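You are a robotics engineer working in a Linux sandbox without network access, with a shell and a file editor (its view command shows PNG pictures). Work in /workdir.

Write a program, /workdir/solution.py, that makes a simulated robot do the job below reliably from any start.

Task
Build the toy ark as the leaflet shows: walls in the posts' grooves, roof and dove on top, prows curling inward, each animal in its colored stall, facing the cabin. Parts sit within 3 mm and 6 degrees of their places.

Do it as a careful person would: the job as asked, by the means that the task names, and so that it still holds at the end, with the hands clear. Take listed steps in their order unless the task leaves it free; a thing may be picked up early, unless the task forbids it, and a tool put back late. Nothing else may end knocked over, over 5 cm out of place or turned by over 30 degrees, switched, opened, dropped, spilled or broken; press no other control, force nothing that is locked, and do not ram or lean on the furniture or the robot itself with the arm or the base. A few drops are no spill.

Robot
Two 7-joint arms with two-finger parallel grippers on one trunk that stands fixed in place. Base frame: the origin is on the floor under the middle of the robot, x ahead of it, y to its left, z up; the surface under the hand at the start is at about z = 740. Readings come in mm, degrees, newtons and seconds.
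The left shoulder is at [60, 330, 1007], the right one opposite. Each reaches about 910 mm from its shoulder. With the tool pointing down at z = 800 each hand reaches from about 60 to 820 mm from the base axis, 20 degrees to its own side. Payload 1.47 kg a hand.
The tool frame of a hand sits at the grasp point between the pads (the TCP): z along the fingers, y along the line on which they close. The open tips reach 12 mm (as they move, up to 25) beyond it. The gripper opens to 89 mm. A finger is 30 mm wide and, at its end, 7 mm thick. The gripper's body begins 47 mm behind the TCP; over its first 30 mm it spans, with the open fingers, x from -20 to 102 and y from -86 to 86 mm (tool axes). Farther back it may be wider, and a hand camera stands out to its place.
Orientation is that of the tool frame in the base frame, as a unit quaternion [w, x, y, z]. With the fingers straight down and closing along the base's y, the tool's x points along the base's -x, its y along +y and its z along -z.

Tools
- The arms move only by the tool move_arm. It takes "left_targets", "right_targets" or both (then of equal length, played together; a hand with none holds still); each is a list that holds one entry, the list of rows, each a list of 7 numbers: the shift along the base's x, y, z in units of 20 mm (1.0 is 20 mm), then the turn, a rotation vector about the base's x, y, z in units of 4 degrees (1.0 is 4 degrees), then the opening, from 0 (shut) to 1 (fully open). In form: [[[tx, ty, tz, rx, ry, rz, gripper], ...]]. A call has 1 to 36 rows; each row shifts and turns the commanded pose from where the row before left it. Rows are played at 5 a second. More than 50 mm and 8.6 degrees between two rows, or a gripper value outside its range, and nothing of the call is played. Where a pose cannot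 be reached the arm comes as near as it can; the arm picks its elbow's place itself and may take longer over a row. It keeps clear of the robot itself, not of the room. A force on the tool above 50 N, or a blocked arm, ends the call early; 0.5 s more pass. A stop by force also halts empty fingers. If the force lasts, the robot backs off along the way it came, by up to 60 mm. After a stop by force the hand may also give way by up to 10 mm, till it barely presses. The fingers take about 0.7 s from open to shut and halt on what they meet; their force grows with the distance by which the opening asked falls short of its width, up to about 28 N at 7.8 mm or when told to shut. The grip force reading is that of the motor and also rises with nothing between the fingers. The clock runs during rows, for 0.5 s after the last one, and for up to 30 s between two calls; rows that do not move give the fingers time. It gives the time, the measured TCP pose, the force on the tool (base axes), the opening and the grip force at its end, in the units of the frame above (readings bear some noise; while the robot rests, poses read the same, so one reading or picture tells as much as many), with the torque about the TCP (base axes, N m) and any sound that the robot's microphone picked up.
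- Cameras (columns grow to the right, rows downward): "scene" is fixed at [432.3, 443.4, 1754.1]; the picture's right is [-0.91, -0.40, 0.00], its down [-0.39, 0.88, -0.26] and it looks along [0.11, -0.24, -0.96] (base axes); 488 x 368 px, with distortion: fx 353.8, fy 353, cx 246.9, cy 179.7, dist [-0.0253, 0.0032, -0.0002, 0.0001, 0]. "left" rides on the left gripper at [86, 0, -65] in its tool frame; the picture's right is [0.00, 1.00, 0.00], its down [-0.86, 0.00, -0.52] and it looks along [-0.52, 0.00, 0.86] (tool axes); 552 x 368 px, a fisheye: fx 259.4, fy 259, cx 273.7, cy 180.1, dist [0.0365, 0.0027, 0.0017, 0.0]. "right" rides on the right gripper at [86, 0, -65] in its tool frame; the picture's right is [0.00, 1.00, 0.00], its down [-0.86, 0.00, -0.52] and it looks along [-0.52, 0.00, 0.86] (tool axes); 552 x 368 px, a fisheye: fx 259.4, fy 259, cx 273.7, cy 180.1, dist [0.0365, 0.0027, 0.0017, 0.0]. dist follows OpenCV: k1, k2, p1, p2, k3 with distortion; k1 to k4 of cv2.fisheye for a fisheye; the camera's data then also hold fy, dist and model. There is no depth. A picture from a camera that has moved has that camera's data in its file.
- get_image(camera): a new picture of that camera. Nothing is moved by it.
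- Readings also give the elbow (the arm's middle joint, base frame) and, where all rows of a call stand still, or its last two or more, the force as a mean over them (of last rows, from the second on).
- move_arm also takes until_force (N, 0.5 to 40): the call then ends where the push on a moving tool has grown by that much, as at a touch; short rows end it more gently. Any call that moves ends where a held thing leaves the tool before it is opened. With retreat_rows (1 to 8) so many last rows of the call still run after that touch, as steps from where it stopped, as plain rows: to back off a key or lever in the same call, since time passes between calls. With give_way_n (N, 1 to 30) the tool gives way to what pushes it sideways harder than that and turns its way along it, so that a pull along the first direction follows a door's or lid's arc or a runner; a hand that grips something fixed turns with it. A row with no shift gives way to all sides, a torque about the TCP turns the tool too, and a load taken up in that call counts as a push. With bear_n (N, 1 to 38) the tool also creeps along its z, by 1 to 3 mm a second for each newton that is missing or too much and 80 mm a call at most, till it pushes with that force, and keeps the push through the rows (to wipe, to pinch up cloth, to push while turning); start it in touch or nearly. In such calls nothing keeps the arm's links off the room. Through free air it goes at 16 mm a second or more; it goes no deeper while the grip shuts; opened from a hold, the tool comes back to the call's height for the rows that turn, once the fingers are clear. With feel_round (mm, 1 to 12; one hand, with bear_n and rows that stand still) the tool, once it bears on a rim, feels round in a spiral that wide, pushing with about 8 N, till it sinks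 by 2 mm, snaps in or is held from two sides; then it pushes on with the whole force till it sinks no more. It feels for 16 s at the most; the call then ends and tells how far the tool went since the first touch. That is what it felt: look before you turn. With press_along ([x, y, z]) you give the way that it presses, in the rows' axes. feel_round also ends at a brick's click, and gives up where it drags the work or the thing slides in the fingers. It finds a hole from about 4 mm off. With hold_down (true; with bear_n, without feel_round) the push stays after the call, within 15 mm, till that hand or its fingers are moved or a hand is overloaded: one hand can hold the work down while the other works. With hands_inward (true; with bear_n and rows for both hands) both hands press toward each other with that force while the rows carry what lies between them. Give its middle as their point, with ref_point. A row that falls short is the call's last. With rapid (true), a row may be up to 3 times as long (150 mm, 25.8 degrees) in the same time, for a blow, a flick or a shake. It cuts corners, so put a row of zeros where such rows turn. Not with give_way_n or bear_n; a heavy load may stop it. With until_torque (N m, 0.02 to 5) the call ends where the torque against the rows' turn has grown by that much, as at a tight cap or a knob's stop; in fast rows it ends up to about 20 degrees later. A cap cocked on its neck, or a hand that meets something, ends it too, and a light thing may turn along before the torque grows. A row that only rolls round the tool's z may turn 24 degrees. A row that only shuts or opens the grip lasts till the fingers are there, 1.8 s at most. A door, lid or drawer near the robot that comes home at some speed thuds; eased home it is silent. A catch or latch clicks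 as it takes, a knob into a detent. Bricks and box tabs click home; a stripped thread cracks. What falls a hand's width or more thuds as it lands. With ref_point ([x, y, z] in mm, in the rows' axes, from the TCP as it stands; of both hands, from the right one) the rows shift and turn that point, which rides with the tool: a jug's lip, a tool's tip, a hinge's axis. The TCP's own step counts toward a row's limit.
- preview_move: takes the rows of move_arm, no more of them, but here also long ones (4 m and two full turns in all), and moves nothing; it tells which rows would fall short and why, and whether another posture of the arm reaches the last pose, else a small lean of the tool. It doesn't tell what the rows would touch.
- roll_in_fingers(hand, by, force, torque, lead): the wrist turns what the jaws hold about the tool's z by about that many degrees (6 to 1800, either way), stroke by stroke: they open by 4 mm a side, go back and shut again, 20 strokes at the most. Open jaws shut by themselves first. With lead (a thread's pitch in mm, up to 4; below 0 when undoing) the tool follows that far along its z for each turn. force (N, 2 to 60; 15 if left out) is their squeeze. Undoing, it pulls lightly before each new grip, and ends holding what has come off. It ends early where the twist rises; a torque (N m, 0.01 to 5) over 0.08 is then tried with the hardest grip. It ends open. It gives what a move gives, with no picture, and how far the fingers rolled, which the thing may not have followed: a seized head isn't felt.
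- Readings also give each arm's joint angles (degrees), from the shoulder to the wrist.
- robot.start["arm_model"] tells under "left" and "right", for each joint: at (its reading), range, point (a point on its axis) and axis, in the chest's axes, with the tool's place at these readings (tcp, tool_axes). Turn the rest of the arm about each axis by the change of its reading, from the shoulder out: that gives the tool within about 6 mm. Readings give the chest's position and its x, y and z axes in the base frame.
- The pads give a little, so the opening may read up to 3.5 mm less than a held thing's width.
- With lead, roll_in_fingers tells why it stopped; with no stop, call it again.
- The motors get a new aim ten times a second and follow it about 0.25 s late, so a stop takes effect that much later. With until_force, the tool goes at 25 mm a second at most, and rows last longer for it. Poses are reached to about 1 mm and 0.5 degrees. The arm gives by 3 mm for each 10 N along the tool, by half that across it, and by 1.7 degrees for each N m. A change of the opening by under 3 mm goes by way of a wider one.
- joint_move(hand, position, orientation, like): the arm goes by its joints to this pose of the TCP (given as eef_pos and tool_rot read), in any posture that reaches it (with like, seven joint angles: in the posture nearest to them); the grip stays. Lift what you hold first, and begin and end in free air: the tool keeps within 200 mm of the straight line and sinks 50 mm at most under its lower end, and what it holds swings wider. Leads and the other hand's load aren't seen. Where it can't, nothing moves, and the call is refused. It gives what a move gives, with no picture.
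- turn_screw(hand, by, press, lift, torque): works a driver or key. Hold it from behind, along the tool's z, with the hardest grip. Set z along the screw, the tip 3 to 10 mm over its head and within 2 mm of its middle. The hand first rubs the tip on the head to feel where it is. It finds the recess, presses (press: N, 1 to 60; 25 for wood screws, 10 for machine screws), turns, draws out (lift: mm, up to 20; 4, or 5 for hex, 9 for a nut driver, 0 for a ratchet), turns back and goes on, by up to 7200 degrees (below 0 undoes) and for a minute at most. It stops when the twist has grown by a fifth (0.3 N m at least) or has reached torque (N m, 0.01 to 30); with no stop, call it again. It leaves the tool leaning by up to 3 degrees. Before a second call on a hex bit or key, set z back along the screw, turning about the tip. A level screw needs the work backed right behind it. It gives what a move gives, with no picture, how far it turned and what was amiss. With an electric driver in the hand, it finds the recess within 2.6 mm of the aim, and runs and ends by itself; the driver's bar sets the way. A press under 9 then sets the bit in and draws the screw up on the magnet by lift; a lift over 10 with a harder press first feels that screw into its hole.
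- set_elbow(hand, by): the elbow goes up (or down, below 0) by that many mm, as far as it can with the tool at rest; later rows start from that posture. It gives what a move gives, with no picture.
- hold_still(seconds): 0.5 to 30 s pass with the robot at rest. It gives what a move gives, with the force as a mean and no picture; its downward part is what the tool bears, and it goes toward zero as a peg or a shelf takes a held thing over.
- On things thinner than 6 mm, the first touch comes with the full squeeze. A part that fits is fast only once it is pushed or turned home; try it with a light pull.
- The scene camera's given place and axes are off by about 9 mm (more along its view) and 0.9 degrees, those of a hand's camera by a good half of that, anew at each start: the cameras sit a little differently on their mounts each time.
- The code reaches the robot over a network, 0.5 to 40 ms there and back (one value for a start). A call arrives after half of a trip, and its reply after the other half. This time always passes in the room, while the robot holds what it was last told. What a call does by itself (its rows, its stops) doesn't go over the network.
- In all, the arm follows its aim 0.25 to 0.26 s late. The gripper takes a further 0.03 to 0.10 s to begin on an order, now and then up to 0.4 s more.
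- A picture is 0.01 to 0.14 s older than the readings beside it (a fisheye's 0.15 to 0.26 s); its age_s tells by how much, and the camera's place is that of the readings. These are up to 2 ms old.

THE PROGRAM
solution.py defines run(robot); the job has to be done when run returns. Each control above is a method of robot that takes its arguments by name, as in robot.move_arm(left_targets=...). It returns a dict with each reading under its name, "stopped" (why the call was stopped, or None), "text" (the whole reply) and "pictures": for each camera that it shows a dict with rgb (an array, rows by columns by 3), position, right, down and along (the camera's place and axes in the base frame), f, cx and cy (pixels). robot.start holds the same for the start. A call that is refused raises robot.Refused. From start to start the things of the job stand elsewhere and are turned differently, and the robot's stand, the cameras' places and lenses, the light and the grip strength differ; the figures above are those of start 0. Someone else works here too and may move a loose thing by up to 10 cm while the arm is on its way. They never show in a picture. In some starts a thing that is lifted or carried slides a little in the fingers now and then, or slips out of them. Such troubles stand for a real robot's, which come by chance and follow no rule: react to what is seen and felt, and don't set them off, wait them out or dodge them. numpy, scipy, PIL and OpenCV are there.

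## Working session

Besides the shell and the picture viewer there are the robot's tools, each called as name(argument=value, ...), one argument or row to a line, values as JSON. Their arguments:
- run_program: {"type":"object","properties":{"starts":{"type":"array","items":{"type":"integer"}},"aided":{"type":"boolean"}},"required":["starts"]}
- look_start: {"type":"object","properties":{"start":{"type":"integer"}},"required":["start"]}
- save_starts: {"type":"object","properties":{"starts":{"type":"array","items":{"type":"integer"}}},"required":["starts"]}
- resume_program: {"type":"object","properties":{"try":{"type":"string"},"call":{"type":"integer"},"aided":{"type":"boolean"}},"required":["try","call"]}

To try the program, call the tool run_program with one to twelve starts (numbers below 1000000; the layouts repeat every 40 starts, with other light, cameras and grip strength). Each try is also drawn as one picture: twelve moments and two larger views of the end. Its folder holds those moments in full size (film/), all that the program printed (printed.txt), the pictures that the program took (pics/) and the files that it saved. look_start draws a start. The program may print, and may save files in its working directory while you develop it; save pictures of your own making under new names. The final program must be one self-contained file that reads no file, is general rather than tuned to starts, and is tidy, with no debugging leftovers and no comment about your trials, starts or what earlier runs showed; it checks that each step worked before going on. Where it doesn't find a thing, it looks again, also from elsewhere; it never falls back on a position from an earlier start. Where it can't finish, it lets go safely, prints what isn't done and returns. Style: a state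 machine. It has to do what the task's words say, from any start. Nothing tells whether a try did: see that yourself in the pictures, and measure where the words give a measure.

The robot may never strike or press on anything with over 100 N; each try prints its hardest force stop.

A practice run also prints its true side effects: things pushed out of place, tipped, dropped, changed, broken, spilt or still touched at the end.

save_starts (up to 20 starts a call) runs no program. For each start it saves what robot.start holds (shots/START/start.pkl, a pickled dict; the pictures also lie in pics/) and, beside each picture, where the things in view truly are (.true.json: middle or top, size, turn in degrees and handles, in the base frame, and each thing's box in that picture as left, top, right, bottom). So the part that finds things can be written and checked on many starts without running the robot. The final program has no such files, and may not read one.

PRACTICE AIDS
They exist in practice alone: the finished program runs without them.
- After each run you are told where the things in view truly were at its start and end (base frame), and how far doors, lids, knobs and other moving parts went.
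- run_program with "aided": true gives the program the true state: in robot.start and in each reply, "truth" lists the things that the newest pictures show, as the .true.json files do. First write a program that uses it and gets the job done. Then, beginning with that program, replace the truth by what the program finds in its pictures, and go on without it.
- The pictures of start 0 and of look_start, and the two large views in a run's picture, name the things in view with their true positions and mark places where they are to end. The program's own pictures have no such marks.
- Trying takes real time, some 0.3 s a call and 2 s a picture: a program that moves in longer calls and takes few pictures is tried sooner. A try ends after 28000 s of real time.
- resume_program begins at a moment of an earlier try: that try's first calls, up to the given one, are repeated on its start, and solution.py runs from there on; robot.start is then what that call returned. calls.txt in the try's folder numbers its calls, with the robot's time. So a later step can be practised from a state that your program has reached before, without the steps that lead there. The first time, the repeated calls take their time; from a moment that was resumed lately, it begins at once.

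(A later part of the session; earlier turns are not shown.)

```bash
cd /workdir; cat src/a_geometry.py; cat dev/hook.py; cat tools/sub.py; cat tools/lg2.sh; cat /tmp/roofm.py
```

```text
"""Builds the toy ark: posts, walls, animals, prows, roof and dove.

Every part has a solid model, which is found in the hand cameras' pictures by its paint and fitted to its edges.
A planner picks an arm and a grasp that suit both the part's place and its seat; it sets a part down in between, or
draws the hull nearer, where no single move will do. Parts go in by touch. The state machine at the end of the file
(Builder) checks each step by sight, grip width, force or depth, and takes a part up again if it is not in its seat.

Lengths are in mm and angles in degrees; a pose is a 4 x 4 matrix, in the base frame unless said otherwise.
"""
import itertools
from collections import Counter
from functools import cached_property, lru_cache
from typing import NamedTuple

import cv2
import numpy as np
from scipy.spatial import ConvexHull, cKDTree
from scipy.spatial.transform import Rotation

X, Y, Z = np.eye(3)


# ------------------------------------------------------------------ poses and solids

def shift(*step):
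    pose = np.eye(4)
    pose[:3, 3] = np.hstack(step)
    return pose


def turn(axis, degrees=1.0):
    pose = np.eye(4)
    pose[:3, :3] = cv2.Rodrigues(np.radians(degrees) * np.asarray(axis, float))[0]
    return pose


def flat(x, y, z, yaw):
    return shift(x, y, z) @ turn(Z, yaw)


def inverse(pose):
    return np.linalg.inv(pose)


def carry(pose, points):
    return np.asarray(points, float) @ pose[:3, :3].T + pose[:3, 3]


def heading(direction):
    return np.degrees(np.arctan2(direction[1], direction[0]))


def twist(start, end):
    """Rotation vector, in degrees and base axes, from one pose to another."""
    return Rotation.from_matrix(end[:3, :3] @ start[:3, :3].T).as_rotvec(degrees=True)


def dot(first, second):
    return np.einsum("...i,...i", first, second)


def length(vectors):
    return np.sqrt(dot(vectors, vectors))


def unit(vectors):
    return vectors / (length(vectors)[..., None] + 1e-12)


def alike(first, second, millimetres, degrees):
    return length((first - second)[:3, 3]) < millimetres and length(twist(first, second)) < degrees


def oblong(x, y, long, wide):
    return [(x + a * long / 2, y + b * wide / 2) for a, b in ((-1, -1), (1, -1), (1, 1), (-1, 1))]


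def circle(x, y, radius, corners=12):
    angles = np.arange(corners) * 2 * np.pi / corners
    return np.c_[x + radius * np.cos(angles), y + radius * np.sin(angles)]


class Prism:
    """A polygon, with holes if any, drawn out along one axis and painted in one colour."""

    def __init__(self, paint, axis, low, high, outline, holes=()):
        self.paint, self.low, self.high = paint, low, high
        self.axes = {"x": np.array([Y, Z, X]), "y": np.array([X, Z, Y]), "z": np.eye(3)}[axis]
        loops = []
        for index, loop in enumerate([outline, *holes]):
            loop = np.array(loop, float)
            anticlockwise = cv2.contourArea(loop.astype("f4"), oriented=True) > 0
            loops.append(loop if anticlockwise == (index == 0) else loop[::-1])
        self.corners = np.vstack(loops)
        self.sides = np.vstack([np.roll(loop, -1, 0) - loop for loop in loops])
        self.before = np.vstack([loop - np.roll(loop, 1, 0) for loop in loops])
        self.normals = unit(self.sides)[:, ::-1] * [1, -1]
        self.shares = self.sides / dot(self.sides, self.sides)[:, None]
        self.bounds = np.array([[*self.corners.min(0), low], [*self.corners.max(0), high]])
        self.is_box = len(self.corners) == 4 and not self.sides.prod(1).any()

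    def covers(self, points):
        across, up = points[:, 0] - self.corners[:, :1], points[:, 1] - self.corners[:, 1:]
        run, rise = self.sides.T[..., None]
        return np.logical_xor.reduce(((up < 0) != (up < rise)) & ((across * rise < up * run) == (rise > 0)))

    def distance(self, points):
        """Signed distance of points from the surface, below zero inside."""
        points = points @ self.axes.T
        offset = points[:, None, :2] - self.corners
        along = np.clip(dot(offset, self.shares), 0, 1)
        rim = length(offset - along[..., None] * self.sides).min(1) * np.where(self.covers(points), -1, 1)
        cap = np.maximum(self.low - points[:, 2], points[:, 2] - self.high)
        return np.hypot(np.maximum(rim, 0), np.maximum(cap, 0)) + np.minimum(np.maximum(rim, cap), 0)

    def range(self, eye, rays):
        """How far each ray goes before it meets the prism."""
        found, eye, rays = np.full(len(rays), np.inf), self.axes @ eye, self.axes @ rays.T + 1e-9
        first, second = (self.bounds - eye)[..., None] / rays
        enter, leave = np.minimum(first, second).max(0), np.maximum(first, second).min(0)
        near = np.flatnonzero((enter <= leave) & (leave > 0))
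        if self.is_box or not len(near):
            found[near] = enter[near]
            return found
        rays, offset = rays[:, near], eye[:2] - self.corners
        height = dot(offset, self.normals)
        front = height > 0
        reach = -height[front, None] / (self.normals[front] @ rays[:2])
        along = dot(offset, self.shares)[front, None] + reach * (self.shares[front] @ rays[:2])
        level = eye[2] + reach * rays[2]
        met = (reach > 0) & (along >= 0) & (along <= 1) & (level >= self.low) & (level <= self.high)
        found[near] = np.where(met, reach, np.inf).min(0, initial=np.inf)
        if not self.low <= eye[2] <= self.high:
            reach = (min(max(eye[2], self.low), self.high) - eye[2]) / rays[2]
            met = (reach > 0) & self.covers(eye + (reach * rays).T)
            found[near[met]] = reach[met]
        return found

    def edges(self, step):
        """Rows of point, direction and the normals of both faces, along all outward edges."""
        def spread(size):
            count = max(1, int(size / step + 0.43))
            return (np.arange(count) + 0.5) / count

        rows = []
        for corner, side, before, normal in zip(self.corners, self.sides, self.before, self.normals):
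            for part, (level, cap) in itertools.product(spread(length(side)), ((self.low, -Z), (self.high, Z))):
                rows.append([[*corner + part * side, level], [*unit(side), 0], [*normal, 0], cap])
            if unit(before) @ normal > 0.55:
                for part in spread(self.high - self.low):
                    level = self.low + part * (self.high - self.low)
                    rows.append([[*corner, level], Z, [*normal, 0], [*unit(before)[::-1] * [1, -1], 0]])
        return np.array(rows) @ self.axes

    def skin(self, step):
        """Rows of point and normal, spread over all faces."""
        def spread(low, high):
            count = max(1, round((high - low) / step))
            return low + (np.arange(count) + 0.5) * (high - low) / count

        grid = np.array(list(itertools.product(spread(*self.bounds[:, 0]), spread(*self.bounds[:, 1]))))
        rows = [[[*point, level], cap] for point in grid[self.covers(grid)]
                for level, cap in ((self.low, -Z), (self.high, Z))]
        for corner, side, normal in zip(self.corners, self.sides, self.normals):
            rows += [[[*corner + along * unit(side), level], [*normal, 0]]
                     for along in spread(0, length(side)) for level in spread(self.low, self.high)]
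        return np.array(rows) @ self.axes


def block(paint, x, y, z):
    return Prism(paint, "z", *z, oblong(np.mean(x), np.mean(y), x[1] - x[0], y[1] - y[0]))


class Solid:
    """Prisms that move as one."""

    def __init__(self, prisms):
        self.prisms = prisms
        self.corners = np.vstack([np.c_[prism.corners, np.full(len(prism.corners), level)] @ prism.axes
                                  for prism in prisms for level in (prism.low, prism.high)])
        self.bounds = np.array([self.corners.min(0), self.corners.max(0)])
        self.middle = self.bounds.mean(0)
        self.radius = length(self.bounds[1] - self.middle)

    def distance(self, points, limit=1e3):
        """Signed distance of points from the solid, no greater than the limit."""
        found = np.full(len(points), float(limit))
        for prism in self.prisms:
            low, high = prism.bounds @ prism.axes
            near = ((points > low - limit) & (points < high + limit)).all(1)
            if near.any():
                found[near] = np.minimum(found[near], prism.distance(points[near]))
        return found

    def cast(self, pose, eye, rays):
        """How far rays from the eye go before they meet the solid at this pose."""
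        ranges, offset = np.full(len(rays), np.inf), carry(pose, self.middle) - eye
        near = np.flatnonzero(offset @ offset - (rays @ offset) ** 2 < self.radius ** 2)
        if len(near):
            eye, rays = (eye - pose[:3, 3]) @ pose[:3, :3], rays[near] @ pose[:3, :3]
            ranges[near] = np.min([prism.range(eye, rays) for prism in self.prisms], 0)
        return ranges


class Model(Solid):
    """A solid with the sample points by which it is recognised, measured and avoided."""

    def __init__(self, name, prisms, step, turns=(180,)):
        super().__init__(prisms)
        self.name, self.turns = name, turns
        edges = np.vstack([prism.edges(step) for prism in prisms])
        outside = [self.distance(edges[:, 0] + 0.02 * (a * edges[:, 2] + b * edges[:, 3]), 1) > 0
                   for a, b in ((5, 5), (1, -1), (-1, 1))]
        self.edges = edges[np.all(outside, 0)]
        skins = [prism.skin(1.6 * step) for prism in prisms]
        paints = np.concatenate([[prism.paint] * len(skin) for prism, skin in zip(prisms, skins)])
        skin = np.vstack(skins)
        bare = self.distance(skin[:, 0] + 0.02 * skin[:, 1], 1) > 0
        self.skin, self.skin_paints = skin[bare], paints[bare]
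        self.cloud = np.vstack([self.edges[:, 0], self.skin[:, 0]])
        self.paint = np.bincount(self.skin_paints).argmax()

    @cached_property
    def probes(self):
        """A few skin samples with their paints, and weights by which small patches of paint count too."""
        chosen, weights = [], []
        for paint in np.unique(self.skin_paints):
            index = np.flatnonzero(self.skin_paints == paint)
            share = np.sqrt(len(index) / len(self.skin))
            index = np.random.default_rng(0).permutation(index)[:int(8 + 110 * share ** 2)]
            chosen += list(index)
            weights += [share / len(index)] * len(index)
        return self.skin[chosen], self.skin_paints[chosen], np.array(weights)

    @cached_property
    def mass_centre(self):
        grid = np.stack(np.meshgrid(*(np.linspace(*ends, 21)[1::2] for ends in self.bounds.T)), -1).reshape(-1, 3)
        return grid[self.distance(grid, 1) < 0].mean(0)

    @cached_property
    def rests(self):
        """The poses in which it can stay on a level surface, its middle above the origin; upright first."""
        planes, downs = ConvexHull(self.corners).equations, [-Z]
        for plane in planes[np.argsort(-planes @ [*self.mass_centre, 1])]:
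            foot = self.mass_centre - plane[:3] * (plane @ [*self.mass_centre, 1])
            steady = (planes @ [*foot, 1]).max() < 0.01 and plane[2] < 0.99
            if steady and max(plane[:3] @ down for down in downs) < 0.98:
                downs.append(plane[:3])
        rests = []
        for down in downs:
            axis = np.cross(down, -Z) if abs(down[2]) < 0.9999 else Y
            rest = turn(unit(axis), np.degrees(np.arccos(-down[2])))
            rests.append(shift(-carry(rest, self.middle)[:2], -carry(rest, self.corners)[:, 2].min()) @ rest)
        return rests

    def tipping(self, rest):
        """By how many degrees it can lean from that rest before it falls over."""
        corners, centre = carry(rest, self.corners), carry(rest, self.mass_centre)
        sides = ConvexHull(corners[corners[:, 2] < 0.5, :2], qhull_options="QJ").equations
        return np.degrees(np.arctan2(-(sides @ [*centre[:2], 1]).max(), centre[2]))


# ================================================================== dev hook
import os, pickle, time, sys, traceback
np.set_printoptions(precision=2, suppress=True, linewidth=200)
_LOG = open('log.txt', 'w', buffering=1)
_CLOCK = [0, 0]
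def log(*a): print(f'[{_CLOCK[1]} {_CLOCK[0]:.0f}]', *a, file=_LOG)
def desc(t):
    T = t.pose
    return f"{t.name} lost" if T is None else f"{t.name} {T[:3,3].round(1)} yaw {heading(T[:3,0]):.1f} up {T[:3,2]}"
def dpose(A, B):
    D = inverse(A) @ B; return np.r_[D[:3, 3], twist(np.eye(4), D)]
NAMES = {'ark hull': 'hull', 'grooved post': 'post', 'ark roof': 'roof', 'curled prow': 'prow'}
def truedev(t):
    c = [x for x in _B[0].robot.truth or [] if NAMES.get(x['name'], x['name'].replace('wooden ', '')) == t.name]
    if not c or t.pose is None: return ''
    x = min(c, key=lambda x: length(x['centre'] - t.middle)); d = x['centre'] - t.middle
    return f"TRUE {d.round(1)} yaw {(x['yaw']-heading(t.pose[:3,0])+180)%360-180:.0f} tilt {x['tilt']}" if length(d) < 120 else ''
class Spy:
    def __init__(s, r): s.r = r; s.start = r.start; s.Refused = r.Refused; s.truth = None
    def __getattr__(s, n):
        f = getattr(s.r, n)
        def g(**k):
            try: o = f(**k)
            except s.Refused as e: log('REFUSED', n, e); raise
            _CLOCK[1] += 1; _CLOCK[0] = o.get('clock', _CLOCK[0])
            if n == 'get_image': s.truth = o.get('truth')
            if o.get('stopped') and not k.get('until_force'): log('STOP', n, o['stopped'])
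            t = o.get('text', '')
            for line in t.splitlines():
                if any(w in line for w in ('sound', 'reach', 'short', 'left the', 'slip')): log('TEXT', n, line[:200])
            return o
        return g
_note = Arm.note
def note(self, reply): _note(self, reply); self.force = np.array(reply[self.side + '_force'])
Arm.note = note
_look = Arm.look
def look(self):
    v = _look(self); v.call = _CLOCK[1]; v.side = self.side; v.width = self.width
    pickle.dump(dict(rgb=cv2.imencode('.png', v.rgb)[1], f=v.focal, c=v.centre, lens=v.lens, tool=v.tool, w=self.width, side=self.side, state=_STATE[0], truth=self.robot.truth, snap=snapshot(_B[0])), open(f'v{v.call:04d}.pkl', 'wb'))
    return v
Arm.look = look
_STATE, _B = [''], [None]
def _ref(b, x): return None if x is None else ('arm', b.arms.index(x)) if isinstance(x, Arm) else ('thing', b.scene.things.index(x))
def setev(c, e):
    c.evidence = e; cl = (np.indices((64, 64, 64)).reshape(3, -1) * 4 + 1.5 > 248).any(0); c.burnt_out = (e[TABLE].astype('f4') * (e[WHITE].astype('f4') + e[TABLE]) * cl).clip(0, 1)
def _place(b, p): return p and (p.offset, _ref(b, p.anchor), p.depth, p.cost)
def snapshot(b):
    S, m = b.scene, b.move
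    return dict(things=[(t.offset, _ref(b, t.anchor), t.job and JOBS.index(t.job), t.play, t.last_seen, t.model.name) for t in S.things], table=S.table,
                arms=[(a.aim, a.opening, a.camera.mount, a.pose, a.width) for a in b.arms], move=m and (m.cost, _ref(b, m.thing), _ref(b, m.arm), tuple(m.grasp), _place(b, m.place), m.pull),
                origin=_place(b, b.origin), moves={JOBS.index(j): n for j, n in b.moves.items()}, sought=[_ref(b, t) for t in b.sought],
                plain={k: v for k, v in vars(b).items() if isinstance(v, (int, float, str))})
def restore(b, s):
    S = b.scene
    get = lambda r: None if r is None else (b.arms if r[0] == 'arm' else S.things)[r[1]]
    place = lambda p: p and Place(p[0], get(p[1]), p[2], p[3])
    for t, (o, a, j, play, last, mn) in zip(S.things, s['things']):
        t.offset, t.anchor, t.job, t.play, t.last_seen, t.model = o, get(a), None if j is None else JOBS[j], play, last, MODELS[mn]
    S.table = s['table']
    for a, (aim, op, mount, pose, w) in zip(b.arms, s['arms']): a.aim, a.opening, a.camera.mount, a.pose, a.width = aim, op, mount, pose, w
    m = s['move']; b.move = m and Move(m[0], get(m[1]), get(m[2]), Grasp(*m[3]), place(m[4]), m[5]); b.origin = place(s['origin'])
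    b.moves = Counter({JOBS[j]: n for j, n in s['moves'].items()}); b.sought = [get(r) for r in s['sought']]; vars(b).update(s['plain'])
_step = Builder.step
def step(self, state):
    name = _STATE[0] = state.__name__; t = time.process_time(); m = self.move
    pickle.dump((name, snapshot(self)), open(f's{_CLOCK[1]:04d}_{name}.pkl', 'wb'))
    if name == 'approach':
        lean = lambda P: round(np.degrees(np.arccos(-(P @ m.grasp.tool)[2, 2].clip(-1, 1))))
        log('=====', m.arm.side, desc(m.thing), f'cost {m.cost:.1f} lean {lean(m.thing.pose)}', 'PULL' if m.place is None else f'{lean(m.place.pose)} -> {m.place.pose[:3,3].round(0)} {"STOP" if m.place.cost else ""} {"" if m.grasp.square else "ROUGH"} up {m.place.pose[2,:3].round(1)}', 'tool', m.grasp.tool[:3, 3].round(0))
    elif name not in ('choose', 'pick', 'transport', 'align', 'insert', 'press', 'release', 'replan'): log('state', name)
    if name == 'release':
        log('  seated at', dpose(m.place.pose, m.thing.pose), 'F', m.arm.force)
    nxt = _step(self, state)
    if nxt == self.recover: log('SETBACK in', name, _TROUBLE[0])
    if name in ('survey', 'search') or not os.path.exists('static.pkl'):
        pickle.dump(dict(ev=[a.camera.evidence for a in self.arms], top=self.scene.tabletop, bare=self.scene.bare, start={k: v for k, v in self.robot.start.items() if k != 'pictures'}), open('static.pkl', 'wb'))
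        log(name, f'cpu {time.process_time()-t:.0f}', 'missing', [x.name for x in self.scene.missing()])
    if name == 'survey':
        for x in self.scene.known(): log('   ', desc(x), f'{getattr(x,"merit",0):.2f}')
        log([dpose(NOMINAL_MOUNT, a.camera.mount) for a in self.arms])
    if name == 'pick' and m.thing.anchor: log('  picked w', m.arm.width, 'of', round(m.grasp.width, 1), 'dev', dpose(m.grasp.tool, inverse(m.thing.offset)))
    if DEV.get('until') and DEV['until'](self, nxt): return None
    return nxt
Builder.step = step
_TROUBLE = ['']
def print(*a, _p=print, **k):
    if 'file' in k: return _p(*a, **k)
    _TROUBLE[0] = ' '.join(map(str, a))
    if sys.exc_info()[0] and not isinstance(sys.exc_info()[1], (Setback, _B[0].robot.Refused)): log('CRASH', traceback.format_exc())
    if _STATE[0] == 'finish': _p(*a, **k)
_judge, _confirm = Scene.judge, Scene.confirm
def judge(self, *a, **k):
    r = _judge(self, *a, **k); self.lastmerit = r[0]; return r
def confirm(self, thing, views, *a, **k):
    p = thing.pose; self.lastmerit = -9; r = _confirm(self, thing, views, *a, **k)
    log('  confirm', _STATE[0], thing.name, r, f'{self.lastmerit:.2f}', dpose(p, thing.pose), truedev(thing)); return r
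Scene.judge, Scene.confirm = judge, confirm
_slippage = slippage
def slippage(part, view):
    r = _slippage(part, view); log('  slippage', r, truedev(part)); return r
def _traced(name):
    f = getattr(Arm, name)
    def g(self, *a, **k):
        r = f(self, *a, **k); b = _B[0]
        if _STATE[0] in ('insert', 'press') and (name == 'rub' or r or len(a) > 1 and a[1] in (1.5, 2, 3)):
            m = b.move; log('     ', name, a[0] if name == 'rub' else r, dpose(shift(m.place.depth * Z) @ m.place.pose, m.thing.pose), self.force)
        return r
    setattr(Arm, name, g)
_traced('rub'); _traced('glide')
def truetilt(t): return f"{truedev(t)} mine tilt {np.degrees(np.arccos(t.pose[2,2].clip(-1,1))):.0f}" if t.pose is not None else ''
_fit = fit_in_hand
def fit_in_hand(part, views, width, square):
    old = part.offset; t = time.process_time(); new = part.offset = _fit(part, views, width, square)
    log('  measured', dpose(old, new), 'vs injected', dpose(_TRUE[0], new) if _TRUE[0] is not None else '', truetilt(part), f'cpu {time.process_time()-t:.1f}'); return new
_examine, _adopt = Scene.examine, Scene.adopt
def examine(self, part, views):
    p = part.pose; _examine(self, part, views)
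    if part.pose is None or not np.allclose(p, part.pose): log('  EXAMINE', desc(part), truetilt(part))
def adopt(self, rated, least):
    miss = self.missing(); r = _adopt(self, rated, least)
    if _STATE[0] == 'search':
        for t in miss:
            if t.pose is not None: log('  FOUND', desc(t), f'{max(m for m, x in rated if x.pose is t.pose):.2f}', t.play == ADRIFT, truetilt(t))
    return r
Scene.examine, Scene.adopt = examine, adopt
_TRUE, _DONE, _RNG = [None], set(), np.random.default_rng(int(time.time()) + os.getpid())
_pick, _transport, _open = Builder.pick, Builder.transport, Scene.open_jobs
def pick(self):
    m = self.move; _TRUE[0] = None
    if m.thing.name in DEV.get('slide', ()) and m.thing not in _DONE and m.grasp.square and not m.place.cost:
        P = Planner(self.scene, self.arms); pad = shift(0, 0, fingertip(m.grasp.width) - 10)
        for _ in range(40):
            tool = shift(_RNG.uniform(2, 14) * Z) @ m.thing.pose @ m.grasp.tool @ pad @ turn(Y, _RNG.uniform(-25, 25) * _RNG.choice([.2, 1])) @ inverse(pad)
            g = m.grasp._replace(tool=inverse(m.thing.pose) @ tool); q = pinch(m.thing.model, g.tool @ pad, True)
            if q and P.fits(m.arm, m.thing, Place(m.thing.pose), g):
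                _DONE.add(m.thing); self.move = m._replace(grasp=g); m.arm.glide(shift(HOVER * Z) @ tool); nxt = _pick(self); self.move = m
                _TRUE[0] = m.thing.offset; m.thing.offset = inverse(m.grasp.tool); log('  INJECT slide', dpose(m.thing.offset, _TRUE[0])); return nxt
    return _pick(self)
def transport(self):
    m = self.move
    if m.thing.name in DEV.get('drop', ()) and m.thing not in _DONE and not m.place.cost:
        _DONE.add(m.thing); a = m.arm; end = m.place.pose @ inverse(m.thing.offset); t = _RNG.uniform(*DEV.get('along', (0, 1)))
        goal = shift((end - a.aim)[:3, 3] * t * [1, 1, 0]) @ a.aim; goal[2, 3] = self.scene.top() + 35 + length(carry(m.thing.offset, m.thing.model.corners)).max()
        goal = a.within_reach(goal @ turn(X, _RNG.choice([-1, 1]) * _RNG.uniform(5, 20)) @ turn(Y, _RNG.uniform(-10, 10)))
        a.glide(a.aloft(a.aim, goal[2, 3])); a.glide(goal); a.grip(60); a.grip(0); log('  INJECT drop at', m.thing.middle.round(), t); raise Setback('dev drop')
    return _transport(self)
Builder.pick, Builder.transport = pick, transport
Scene.open_jobs = lambda s: [j for j in _open(s) if j.name in DEV.get('only', STOCK)]
def run(robot):
    log('ENV', _ENV); spy = Spy(robot); state = 'survey'; DEV.update(DEV.get('starts', {}).get(int(os.getcwd().split('start')[-1]), {}))
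    if DEV.get('resume'):
        folder, call = DEV['resume']; folder = '/workdir/runs/' + folder
        st = pickle.load(open(folder + '/static.pkl', 'rb')); spy.start = {**st['start'], **{k: v for k, v in robot.start.items() if k.startswith(('left_', 'right_'))}}
    b = _B[0] = Builder(spy)
    if DEV.get('resume'):
        fn = max((f for f in os.listdir(folder) if f.startswith(f's{call:04d}_{DEV.get("state","")}')), key=lambda f: os.path.getmtime(folder + '/' + f))
        state, snap = pickle.load(open(folder + '/' + fn, 'rb')); restore(b, snap); _CLOCK[1] = call
        for a, e in zip(b.arms, st['ev']): setev(a.camera, e)
        b.scene.tabletop, b.scene.bare = st['top'], st['bare']
    state = getattr(b, state)
    try:
        if DEV.get('first'): DEV['first'](b)
        while state: state = b.step(state)
        if DEV.get('last'): DEV['last'](b)
    except Exception:
        log(traceback.format_exc()); raise
    log('END', [j.name for j in b.scene.open_jobs()], f'cpu {time.process_time():.0f}', 'MB', __import__('resource').getrusage(0).ru_maxrss // 1000, 'setbacks', b.setbacks)
_next_move = Planner.next_move
def next_move(self, job):
    if DEV.get('force'):
        m = self.slide([p for p in self.scene.loose() if p.slides == 0])
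        if m: log('  FORCED slide', m.thing.name, m.thing.middle.round(), 'pull', m.pull.round() if m.pull is not None else None); return m
    return _next_move(self, job)
Planner.next_move = next_move
_wipe = Arm.wipe
def wipe(self, path, push):
    p = self.pose[:3, 3].copy(); _wipe(self, path, push)
    if len(path) > 15: log('  WIPE', (self.pose[:3, 3] - p).round(1), 'F', self.force, self.stopped)
Arm.wipe = wipe
def sub(fn,a,b):
    fn='/workdir/src/'+[f for f in __import__('os').listdir('/workdir/src') if f.startswith(fn)][0] if len(fn)==1 else fn
    s=open(fn).read(); assert s.count(a)==1,(fn,a,s.count(a)); open(fn,'w').write(s.replace(a,b))
#!/bin/bash
# very condensed log
grep -v "^\[[0-9 ]*\]     [a-z]" /workdir/runs/$1/log.txt | grep -v -E "confirm (approach|align|release) [a-z ]* True|picked w|slippage 0.0|state (recover|search|drag|withdraw)|glide False|search cpu.*\[\]|array|SETBACK in transport transport: dev drop|seated at|glide True|rub " | sed -E 's/ +/ /g; s/\[ /[/g; s/ \]/]/g; s/up \[-?0\. -?0\. 1\.\]//g; s/ confirm / /' | cut -c1-${2:-160}
import sys; sys.path.insert(0,'/workdir/dev')
from r import *
E=[]
for d in sorted(glob.glob('/workdir/runs/02[67]_*')):
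    R=Run(d.split('/')[-1]); S=R.S; cs=[c for c in R.calls if R.raw(c)['state']=='inspect'][:8]
    if len(cs)<6: continue
    V=[R.view(c) for c in cs]; roof,dove=S.parts[-2:]
    if not(roof.job and dove.job): continue
    T={t['name']:t for v in V for t in v.truth or []}; S.confirm(S.hull,V); h=np.array(T['ark hull']['centre']); out=[]
    for p,n in((roof,'ark roof'),(dove,'wooden dove')):
        near=best_views(V,p.middle,p.model.radius,S.known(p),8); sh,b=best_fit(p.name,[p.pose],near,S.known(p),(2,2,.1,.3,.3,1))
        e=(b.middle-S.hull.middle)[:2]; t=(np.array(T[n]['centre'])-h)[:2]; out+=[*(e-t)]; print(d[-7:] if p is roof else '',p.name,f'{sh:.2f}',e.round(1),t,end=' | ')
    print(); E.append(out)
print(np.mean(E,0),np.std(E,0))
```

```bash
cd /workdir; cat src/c_vision.py
```

```text
# ------------------------------------------------------------------ pictures

# Each paint beside the table's, in log colour: red against green, blue against both, the slant and the two
# spreads of its cloud, and its darkest and brightest shade.
PAINTS = np.array([
    (-0.005, 0.005, 0.0, 0.018, 0.028, -0.8, 0.3),
    (0.255, -0.32, -0.43, 0.02, 0.055, -0.9, 0.35),
    (0.40, -0.45, -0.5, 0.06, 0.14, -2.0, -0.2),
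    (0.168, -0.213, -0.46, 0.02, 0.07, -1.0, 0.45),
    (0.89, -0.41, -0.9, 0.08, 0.09, -1.3, -0.1),
    (0.66, -0.98, -0.32, 0.05, 0.18, -1.2, -0.05),
    (0.28, -1.14, -0.08, 0.04, 0.22, -1.2, 0.1),
    (0.026, 0.125, 0.0, 0.024, 0.035, -1.05, 0.15),
    (0.09, 0.015, 0.0, 0.022, 0.045, -0.6, 0.55),
    (-0.22, -0.305, 0.35, 0.06, 0.09, -1.9, -0.45),
    (-0.33, 0.5, -1.07, 0.05, 0.16, -1.2, -0.3)])
TINTS = np.array([(1, -1, 0), (-0.5, -0.5, 1), (1 / 3, 1 / 3, 1 / 3)], "f4")


class Camera:
    """A hand camera's mount, and how it renders the toy's paints."""

    def __init__(self):
        self.mount = NOMINAL_MOUNT
        self.evidence = self.burnt_out = None

    def learn_colours(self, samples):
        """From pixels that are mostly table, rate every colour for each paint: 1 is it, -1 is the table."""
        logs = np.log(samples + 8.0)
        tints = logs @ TINTS.T
        unclipped = tints[samples.max(1) <= max(248, np.percentile(samples.max(1), 5)), :2]
        tint = np.percentile(unclipped, [25, 60], axis=0).diagonal()
        for radius in (0.1, 0.05, 0.03):
            near = length(unclipped - tint) < radius
            tint = np.median(unclipped[near], 0) if near.any() else tint
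        table = np.linalg.solve(TINTS, [*tint, 0])
        table += np.median(logs[(length(tints[:, :2] - tint) < 0.06) | (samples.min(1) > 215), 2]) - table[2]
        colours = np.indices((64, 64, 64), "f4").reshape(3, -1).T * 4 + 1.5
        logs, clipped = (np.log(colours + 8) - table).astype("f4"), colours > 248
        grain = 1.6 / (colours.mean(1) + 8)
        likeness = []
        for red, blue, slant, narrow, wide, darkest, brightest in PAINTS.astype("f4"):
            paint = np.linalg.solve(TINTS, [red, blue, 0]).astype("f4")
            shade = (((logs - paint) * ~clipped).sum(1) + 0.01 * brightest) / ((~clipped).sum(1) + 0.01)
            a, b, shade = TINTS @ np.where(clipped, np.maximum(logs, paint + shade[:, None]), logs).T
            far = (a - red - slant * (b - blue)) ** 2 / (narrow ** 2 + grain ** 2)
            far += (b - blue) ** 2 / (wide ** 2 + grain ** 2) + ((shade - shade.clip(darkest, brightest)) / 0.12) ** 2
            likeness.append(1 / (1 + (far / 6) ** 2))
        self.evidence = np.array([like - likeness[TABLE] for like in likeness], "f2")
        self.evidence[TABLE] = likeness[TABLE] - np.max(likeness[1:], 0) * ~clipped.any(1)
        self.burnt_out = likeness[TABLE] * likeness[WHITE] * clipped.any(1)


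# How free a thing is, in mm along and in degrees about the base's axes.
ON_LEVEL, ADRIFT = (4, 4, 0.01, 0.01, 0.01, 6), (3, 3, 2, 5, 5, 5)
IN_SLOT, SEATED = (1, 1, 0.2, 2, 2, 1), (0.5, 0.5, 0.1, 0.3, 0.3, 0.5)


class Thing:
    """Its pose is None while it is missing; with an anchor (a hand, the hull, the roof) it rides along with that."""

    def __init__(self, name, pose=None, play=ON_LEVEL):
        self.name, self.model, self.offset, self.play = name, MODELS[name], pose, play
        self.anchor = self.job = self.last_seen = None
        self.moves = self.slides = 0

    @property
    def pose(self):
        if self.anchor is None:
            return self.offset
        return None if self.anchor.pose is None else self.anchor.pose @ self.offset

    @pose.setter
    def pose(self, pose):
        self.offset = inverse(self.anchor.pose) @ pose if self.anchor else pose

    def attach(self, anchor):
        pose, self.anchor = self.pose, anchor
        self.pose = pose

    def lose(self):
        self.last_seen = self.middle
        self.offset = self.anchor = self.job = None

    @property
    def middle(self):
        return carry(self.pose, self.model.middle)

    @property
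    def hang(self):
        """How far it reaches from the hand that holds it."""
        return length(carry(self.offset, self.model.corners)).max()


class Body(NamedTuple):
    """Something that only hides other things."""
    model: Solid
    pose: np.ndarray


class View:
    """A picture from a hand's fisheye camera, with the place that it was taken from."""

    def __init__(self, picture, tool, width, camera):
        self.rgb = np.ascontiguousarray(picture["rgb"], "u1")
        self.focal = np.array([picture["f"], picture["fy"]])
        self.centre = np.array([picture["cx"], picture["cy"]])
        self.lens = np.r_[picture["dist"][3::-1], 1]
        self.size = np.array(self.rgb.shape[1::-1])
        self.tool, self.hand, self.camera = tool, hand_solid(round(width), False), camera

    @property
    def pose(self):
        return self.tool @ self.camera.mount

    @property
    def eye(self):
        return self.pose[:3, 3]

    def project(self, points):
        pose = self.pose
        local = (points - pose[:3, 3]) @ pose[:3, :3]
        radius = np.hypot(local[..., 0], local[..., 1]) + 1e-9
        angle = np.arctan2(radius, local[..., 2])
        bent = angle * np.polyval(self.lens, angle * angle)
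        return local[..., :2] * (bent / radius)[..., None] * self.focal + self.centre

    def inside(self, pixels):
        framed = np.abs(pixels - self.size / 2) < self.size / 2 - 4
        return framed[..., 0] & framed[..., 1] & (length(pixels - self.centre) < 280)

    def shows(self, points, things, slack=1.0):
        """Which points lie in the picture with neither the hand nor one of the things before them."""
        seen, eye = self.inside(self.project(points)), self.eye
        rays, ranges = unit(points[seen] - eye), self.hand.cast(self.tool, eye, unit(points[seen] - eye))
        for thing in things:
            ranges = np.minimum(ranges, thing.model.cast(thing.pose, eye, rays))
        seen[seen] = ranges >= length(points[seen] - eye) - slack
        return seen

    @cached_property
    def codes(self):
        return (cv2.GaussianBlur(self.rgb, (3, 3), 0.5) // 4).astype("i4") @ np.array([4096, 64, 1], "i4")

    def code_at(self, pixels):
        column, row = np.moveaxis(np.clip(pixels + 0.5, 0, self.size - 1).astype(int), -1, 0)
        return self.codes[row, column]

    def evidence(self, pixels, paints):
        return self.camera.evidence[paints, self.code_at(pixels)].astype("f4")

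    def agreement(self, pixels, paints):
        """As the evidence, but a burnt-out pixel, which may be table or a light paint, gives half the benefit."""
        codes = self.code_at(pixels)
        return self.camera.evidence[paints, codes] + self.camera.burnt_out[codes] / 2

    def colours(self, pixels):
        pixels = pixels.astype("f4")
        return cv2.remap(self.rgb, pixels[..., 0], pixels[..., 1], cv2.INTER_CUBIC).astype("f4")


def scan_edges(view, thing, others, steps):
    """For each edge sample that ought to show: point, normal, pixels per mm, and the colours at steps across it."""
    model, pose, eye = thing.model, thing.pose, view.eye
    points = carry(pose, model.edges[:, 0])
    along, first, second = (model.edges[:, 1:] @ pose[:3, :3].T).transpose(1, 0, 2)
    rays = unit(points - eye)
    facing = np.minimum(dot(first, rays), dot(second, rays)) < -0.05
    index = np.flatnonzero(facing & (np.abs(dot(along, rays)) < 0.97))
    index = index[view.shows(points[index], [thing, *others], 0.6)]
    points, normals = points[index], unit(np.cross(along[index], rays[index]))
    pixels = view.project(points)
    across = view.project(points + normals) - pixels
    lines = pixels[:, None] + steps[:, None] * unit(across)[:, None]
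    return points, normals, length(across), view.colours(lines) if len(index) else np.zeros((0, len(steps), 3))


def contrast(thing, views, others):
    """How many more of the thing's edge samples lie on a step of colour than do not; those that coincide count once."""
    total = 0.0
    for view in views:
        points, _, _, profiles = scan_edges(view, thing, others, np.arange(-1.5, 2))
        pixels = view.project(points)
        crowds = (length(pixels[:, None] - pixels) < 2.5).sum(1)
        total += np.clip(length(profiles[:, 2:] - profiles[:, :-2]).max(1) / 12 - 1, -1, 1) @ (1 / crowds)
    return total


def slippage(part, view):
    """How far above or below its supposed pose a held part shows, if clearly so."""
    heights = np.arange(-16, 16.1, 0.5)
    scores = np.array([contrast(Thing(part.name, shift(height * Z) @ part.pose), [view], []) for height in heights])
    height = heights[np.argmax(scores - 8 * (np.abs(heights) > 1.5))]
    return height if abs(height) > 1.5 else 0.0


def match_edges(view, thing, others, span):
    """Look for the thing's edges within span pixels of where its pose puts them.

    Gives rows of point, normal, offset along the normal in mm and pixels per mm, and the number of edge
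    samples that ought to show.
    """
    steps = np.arange(-span - 1.5, span + 1.6, 0.5)
    points, normals, scale, profile = scan_edges(view, thing, others, steps)
    slope = length(profile[:, 2:] - profile[:, :-2])
    left, peak, right = slope[:, 1:-3], slope[:, 2:-2], slope[:, 3:-1]
    merit = np.minimum(peak, 40) * ((peak >= left) & (peak > right) & (peak > 5)) / (1 + (steps[3:-3] / span) ** 2)
    rows, best = np.arange(len(points)), merit.argmax(1)
    left, peak, right = left[rows, best], peak[rows, best], right[rows, best]
    offset = steps[3:-3][best] + 0.25 * (left - right) / (left - 2 * peak + right - 1e-6)
    found = merit[rows, best] > 0
    return np.c_[points, normals, offset / scale, scale][found], len(points)


def solve(jacobian, offsets, spread, drift, noise):
    """Robust linear least squares in pixels, with a prior of the given spread about zero drift."""
    step = np.zeros(len(spread))
    for softness in (3, 2, 1.4, 1, 1):
        weights = 1 / (1 + ((offsets - jacobian @ step) / (softness * noise)) ** 2) ** 2
        weighted = jacobian.T * weights / (2 * noise) ** 2
        information = weighted @ jacobian + np.diag(1 / spread ** 2)
        step = np.linalg.solve(information, weighted @ offsets - drift / spread ** 2)
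    return step


def levers(matches, frame):
    """Pixels that each matched edge moves per mm along, and per degree about, the frame's axes."""
    points, normals = matches[:, :3] - frame[:3, 3], matches[:, 3:6]
    return np.c_[normals @ frame[:3, :3], np.radians(np.cross(points, normals)) @ frame[:3, :3]] * matches[:, 7:]


def nudge(step):
    return shift(step[:3]) @ turn(step[3:])


FINE, COARSE = (4, 2.5, 1.5, 1.5), (10, 8, 6, 4, 2.5, 1.5, 1.5)


def refine(thing, views, others, spread, frame=None, spans=FINE):
    """Fit the thing's pose to its edges; spread says how free it is along and about the frame's axes.

    Gives the share of its edges that were found, and their number.
    """
    frame = shift(thing.pose[:3, 3]) if frame is None else frame
    spread, drift = np.array(spread, float), np.zeros(6)
    for span in spans:
        found = [match_edges(view, thing, others, span) for view in views]
        matches = np.vstack([rows for rows, _ in found])
        jacobian, offsets = levers(matches, frame), matches[:, 6] * matches[:, 7]
        step = solve(jacobian, offsets, spread, drift, 0.4 * span)
        thing.pose = frame @ nudge(step) @ inverse(frame) @ thing.pose
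        drift += step
    expected = max(sum(count for _, count in found), 1)
    return (np.abs(offsets - jacobian @ step) < 0.7).sum() / expected, expected


def calibrate(hull, views, spans):
    """Fit the hull's pose and the mounts of the hand cameras together to the deck; gives the share of edges found."""
    cameras = list({id(view.camera): view.camera for view in views}.values())
    spread = np.r_[20, 20, 3, 0.02, 0.02, 5, np.tile([8, 8, 12, 1, 1, 1], len(cameras))]
    drift = np.zeros(len(spread))
    for span in spans:
        frame, jacobians, offsets, expected = shift(hull.pose[:3, 3]), [], [], 0
        for view in views:
            matches, count = match_edges(view, hull, [], span)
            jacobian = np.zeros((len(matches), len(spread)))
            column = 6 + 6 * cameras.index(view.camera)
            jacobian[:, :6], jacobian[:, column:column + 6] = levers(matches, frame), -levers(matches, view.pose)
            jacobians.append(jacobian)
            offsets.append(matches[:, 6] * matches[:, 7])
            expected += count
        jacobian, offsets = np.vstack(jacobians), np.concatenate(offsets)
        step = solve(jacobian, offsets, spread, drift, 0.4 * span)
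        hull.pose = frame @ nudge(step[:6]) @ inverse(frame) @ hull.pose
        for camera, change in zip(cameras, step[6:].reshape(-1, 6)):
            camera.mount = camera.mount @ nudge(change)
        drift += step
    return (np.abs(offsets - jacobian @ step) < 0.7).sum() / max(expected, 1)


def support(model, poses, views):
    """For each pose, how far the pictures show the model's paints where it puts them (1) or bare table (-1)."""
    probes, paints, weights = model.probes
    points = probes[:, 0] @ poses[:, :3, :3].transpose(0, 2, 1) + poses[:, None, :3, 3]
    normals = probes[:, 1] @ poses[:, :3, :3].transpose(0, 2, 1)
    total, mass = np.zeros(len(poses)), np.full(len(poses), 1e-6)
    for view in views:
        pixels = view.project(points)
        weight = np.maximum(dot(normals, unit(view.eye - points)), 0) * weights * view.inside(pixels)
        total += (weight * view.agreement(pixels, paints)).sum(1)
        mass += weight.sum(1)
    return total / mass


def likeness(thing, views, others):
    """How far the views show the thing's paints on it and not around it, and the share of it that they show."""
    model, (probes, paints, weights) = thing.model, thing.model.probes
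    points, normals = carry(thing.pose, probes[:, 0]), probes[:, 1] @ thing.pose[:3, :3].T
    halo = carry(thing.pose, model.edges[::3, 0] + 3 * unit(model.edges[::3, 2] + model.edges[::3, 3]))
    total, mass, whole, spill = 0.0, 1e-6, 1e-6, [0.0]
    for view in views:
        weight = np.maximum(dot(normals, unit(view.eye - points)), 0) * weights
        seen = weight > 0
        seen[seen] = view.shows(points[seen], [thing, *others])
        total += weight[seen] @ view.agreement(view.project(points[seen]), paints[seen])
        mass, whole = mass + weight[seen].sum(), whole + weight.sum()
        bare = view.shows(halo, [thing, *others], -np.inf)
        spill.extend(view.evidence(view.project(halo[bare]), model.paint).clip(0))
    return total / mass - np.mean(spill), mass / whole


def moved(pose, pivot, steps):
    """The pose after each step of x, y and yaw about an upright through the pivot."""
    steps = np.array(steps, float)
    moves = np.tile(np.eye(4), (len(steps), 1, 1))
    moves[:, :3, :3] = Rotation.from_euler("z", steps[:, 2:], degrees=True).as_matrix()
    moves[:, :3, 3] = pivot - moves[:, :3, :3] @ pivot + steps * [1, 1, 0]
    return moves @ pose


def climb(model, pose, views, stride, swing, rounds=5):
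    """Slide and turn a pose on its level towards the best support."""
    pattern = np.array(list(itertools.product((0, -1, 1), repeat=3))) * [stride, stride, swing]
    for _ in range(rounds):
        poses = moved(pose, carry(pose, model.middle), pattern)
        scores = support(model, poses, views)
        pose, pattern = poses[scores.argmax()], pattern * 0.65
    return scores.max(), pose


def guesses(model, rests, seed, views):
    """Likely poses of the model resting about the seed, as pairs of support and pose, the best first."""
    stride, found = model.radius / 7, []
    for rest in rests:
        for quarter in range(0, 360, 90):
            steps = itertools.product((-stride, 0, stride), (-stride, 0, stride), range(quarter, quarter + 90, 15))
            poses = moved(shift(seed) @ rest, seed, list(steps))
            scores = support(model, poses, views)
            found.append((scores.max(), poses[scores.argmax()]))
    found.sort(key=lambda guess: -guess[0])
    found = [climb(model, pose, views, 0.6 * stride, 7) for score, pose in found[:2 + 2 * len(rests)]
             if score > max(found[0][0] - 0.2, 0.05)]
    found.sort(key=lambda guess: -guess[0])
    return [guess for guess in found[:1 + len(rests) // 2] if guess[0] > found[0][0] - 0.1]


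def tumble(model, pose, views, spread, climbers=12):
    """Shake a pose, by the spread along and about the axes, towards the best support; gives pairs, the best first."""
    random, poses, spread = np.random.default_rng(0), pose[None], np.array(spread, float)
    for count, size in [(1600, spread)] + [(40, np.minimum(spread, 30) * 0.7 ** power) for power in range(2, 8)]:
        tried, steps = np.repeat(poses, count, 0), random.normal(size=(len(poses) * count, 6)) * size
        steps[::count] = 0
        middles = tried[:, :3, :3] @ model.middle + tried[:, :3, 3] + steps[:, :3]
        tried[:, :3, :3] = Rotation.from_rotvec(steps[:, 3:], True).as_matrix() @ tried[:, :3, :3]
        tried[:, :3, 3] = middles - tried[:, :3, :3] @ model.middle
        scores = support(model, tried, views)
        best = np.argsort(-scores)[:climbers] if len(poses) == 1 else \
            scores.reshape(-1, count).argmax(1) + count * np.arange(climbers)
        poses = tried[best]
    return sorted(zip(scores[best], poses), key=lambda guess: -guess[0])


def distinct(model, found, count):
    """The first few of the rated poses that differ from one another."""
    kept = []
    for _, pose in found:
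        if all(length(carry(pose - other, model.corners)).max() > 8 for other in kept):
            kept.append(pose)
    return kept[:count]


def best_fit(name, poses, views, others, spread):
    """Fit each pose to the edges; gives the share of edges found for the best one, and that one."""
    trials = [Thing(name, pose, spread) for pose in poses]
    fits = [refine(trial, views, others, spread, shift(trial.middle)) for trial in trials]
    best = np.argmax([(share - 0.5) * count for share, count in fits])
    return fits[best][0], trials[best]


def fit_in_hand(part, views, width, square):
    """The pose of a held part in the tool frame, from views that are given in that frame."""
    loose = 0.01 if square else 1
    found = tumble(part.model, part.offset, views, (8, loose, 10, 6 * loose, 16, 6 * loose))
    hand, spread = Body(hand_solid(round(width)), np.eye(4)), (4, 0.4 + loose, 4, 0.2 + 4 * loose, 6, 0.2 + 4 * loose)
    share, best = best_fit(part.name, [part.offset, *distinct(part.model, found, 4)], views, [hand], spread)
    return best.pose if share > 0.45 else part.offset


def best_views(views, middle, radius, others, count):
    """The nearest views that show most of a ball about the middle."""
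    points = middle + np.array([(0, 0, 0), (1, 0, 0), (-1, 0, 0), (0, 1, 0), (0, -1, 0), (0, 0, 0.5)]) * radius / 2
    rated = [(view.shows(points, others, radius / 2).mean(), view) for view in views]
    rated = [(length(view.eye - middle) / seen ** 2, view) for seen, view in rated if seen > 0.45]
    return [view for _, view in sorted(rated, key=lambda pair: pair[0])[:count]]


class Layer:
    """A level grid over the work area, and where each picture shows its cells clear of all known things."""

    STEP, CORNER, SHAPE = 5.0, np.array([380.0, -560.0]), (128, 240)

    def __init__(self, views, height, known):
        cells = self.cells()
        self.points, self.seen = np.c_[cells, np.full(len(cells), height)], []
        for view in views:
            index = np.flatnonzero(length(self.points - view.eye) < 560)
            index = index[view.shows(self.points[index], known, -np.inf)]
            weights = (250 / length(self.points[index] - view.eye)) ** 2
            self.seen.append((view, index, view.project(self.points[index]), weights))

    @classmethod
    def cells(cls):
        return np.indices(cls.SHAPE).reshape(2, -1).T * cls.STEP + cls.CORNER

    def average(self, reading):
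        total, mass = np.zeros(len(self.points)), np.full(len(self.points), 0.15)
        for view, index, pixels, weights in self.seen:
            total[index] += weights * reading(view, pixels)
            mass[index] += weights
        return (total / mass).reshape(self.SHAPE)

    def evidence(self, paint):
        return self.average(lambda view, pixels: view.evidence(pixels, paint))

    def peaks(self, paint, size, allowed):
        """The allowed cells where the paint makes a blob of about this size, the clearest first."""
        evidence = self.evidence(paint).clip(-0.3)
        near, around = (cv2.GaussianBlur(evidence, (0, 0), size * share / self.STEP) for share in (0.2, 0.7))
        score = near - around.clip(0)
        index = np.flatnonzero((score >= cv2.dilate(score, np.ones((5, 5)))) & (score > 0.03) & allowed)
        return self.points[index[np.argsort(-score.flat[index])]]
```

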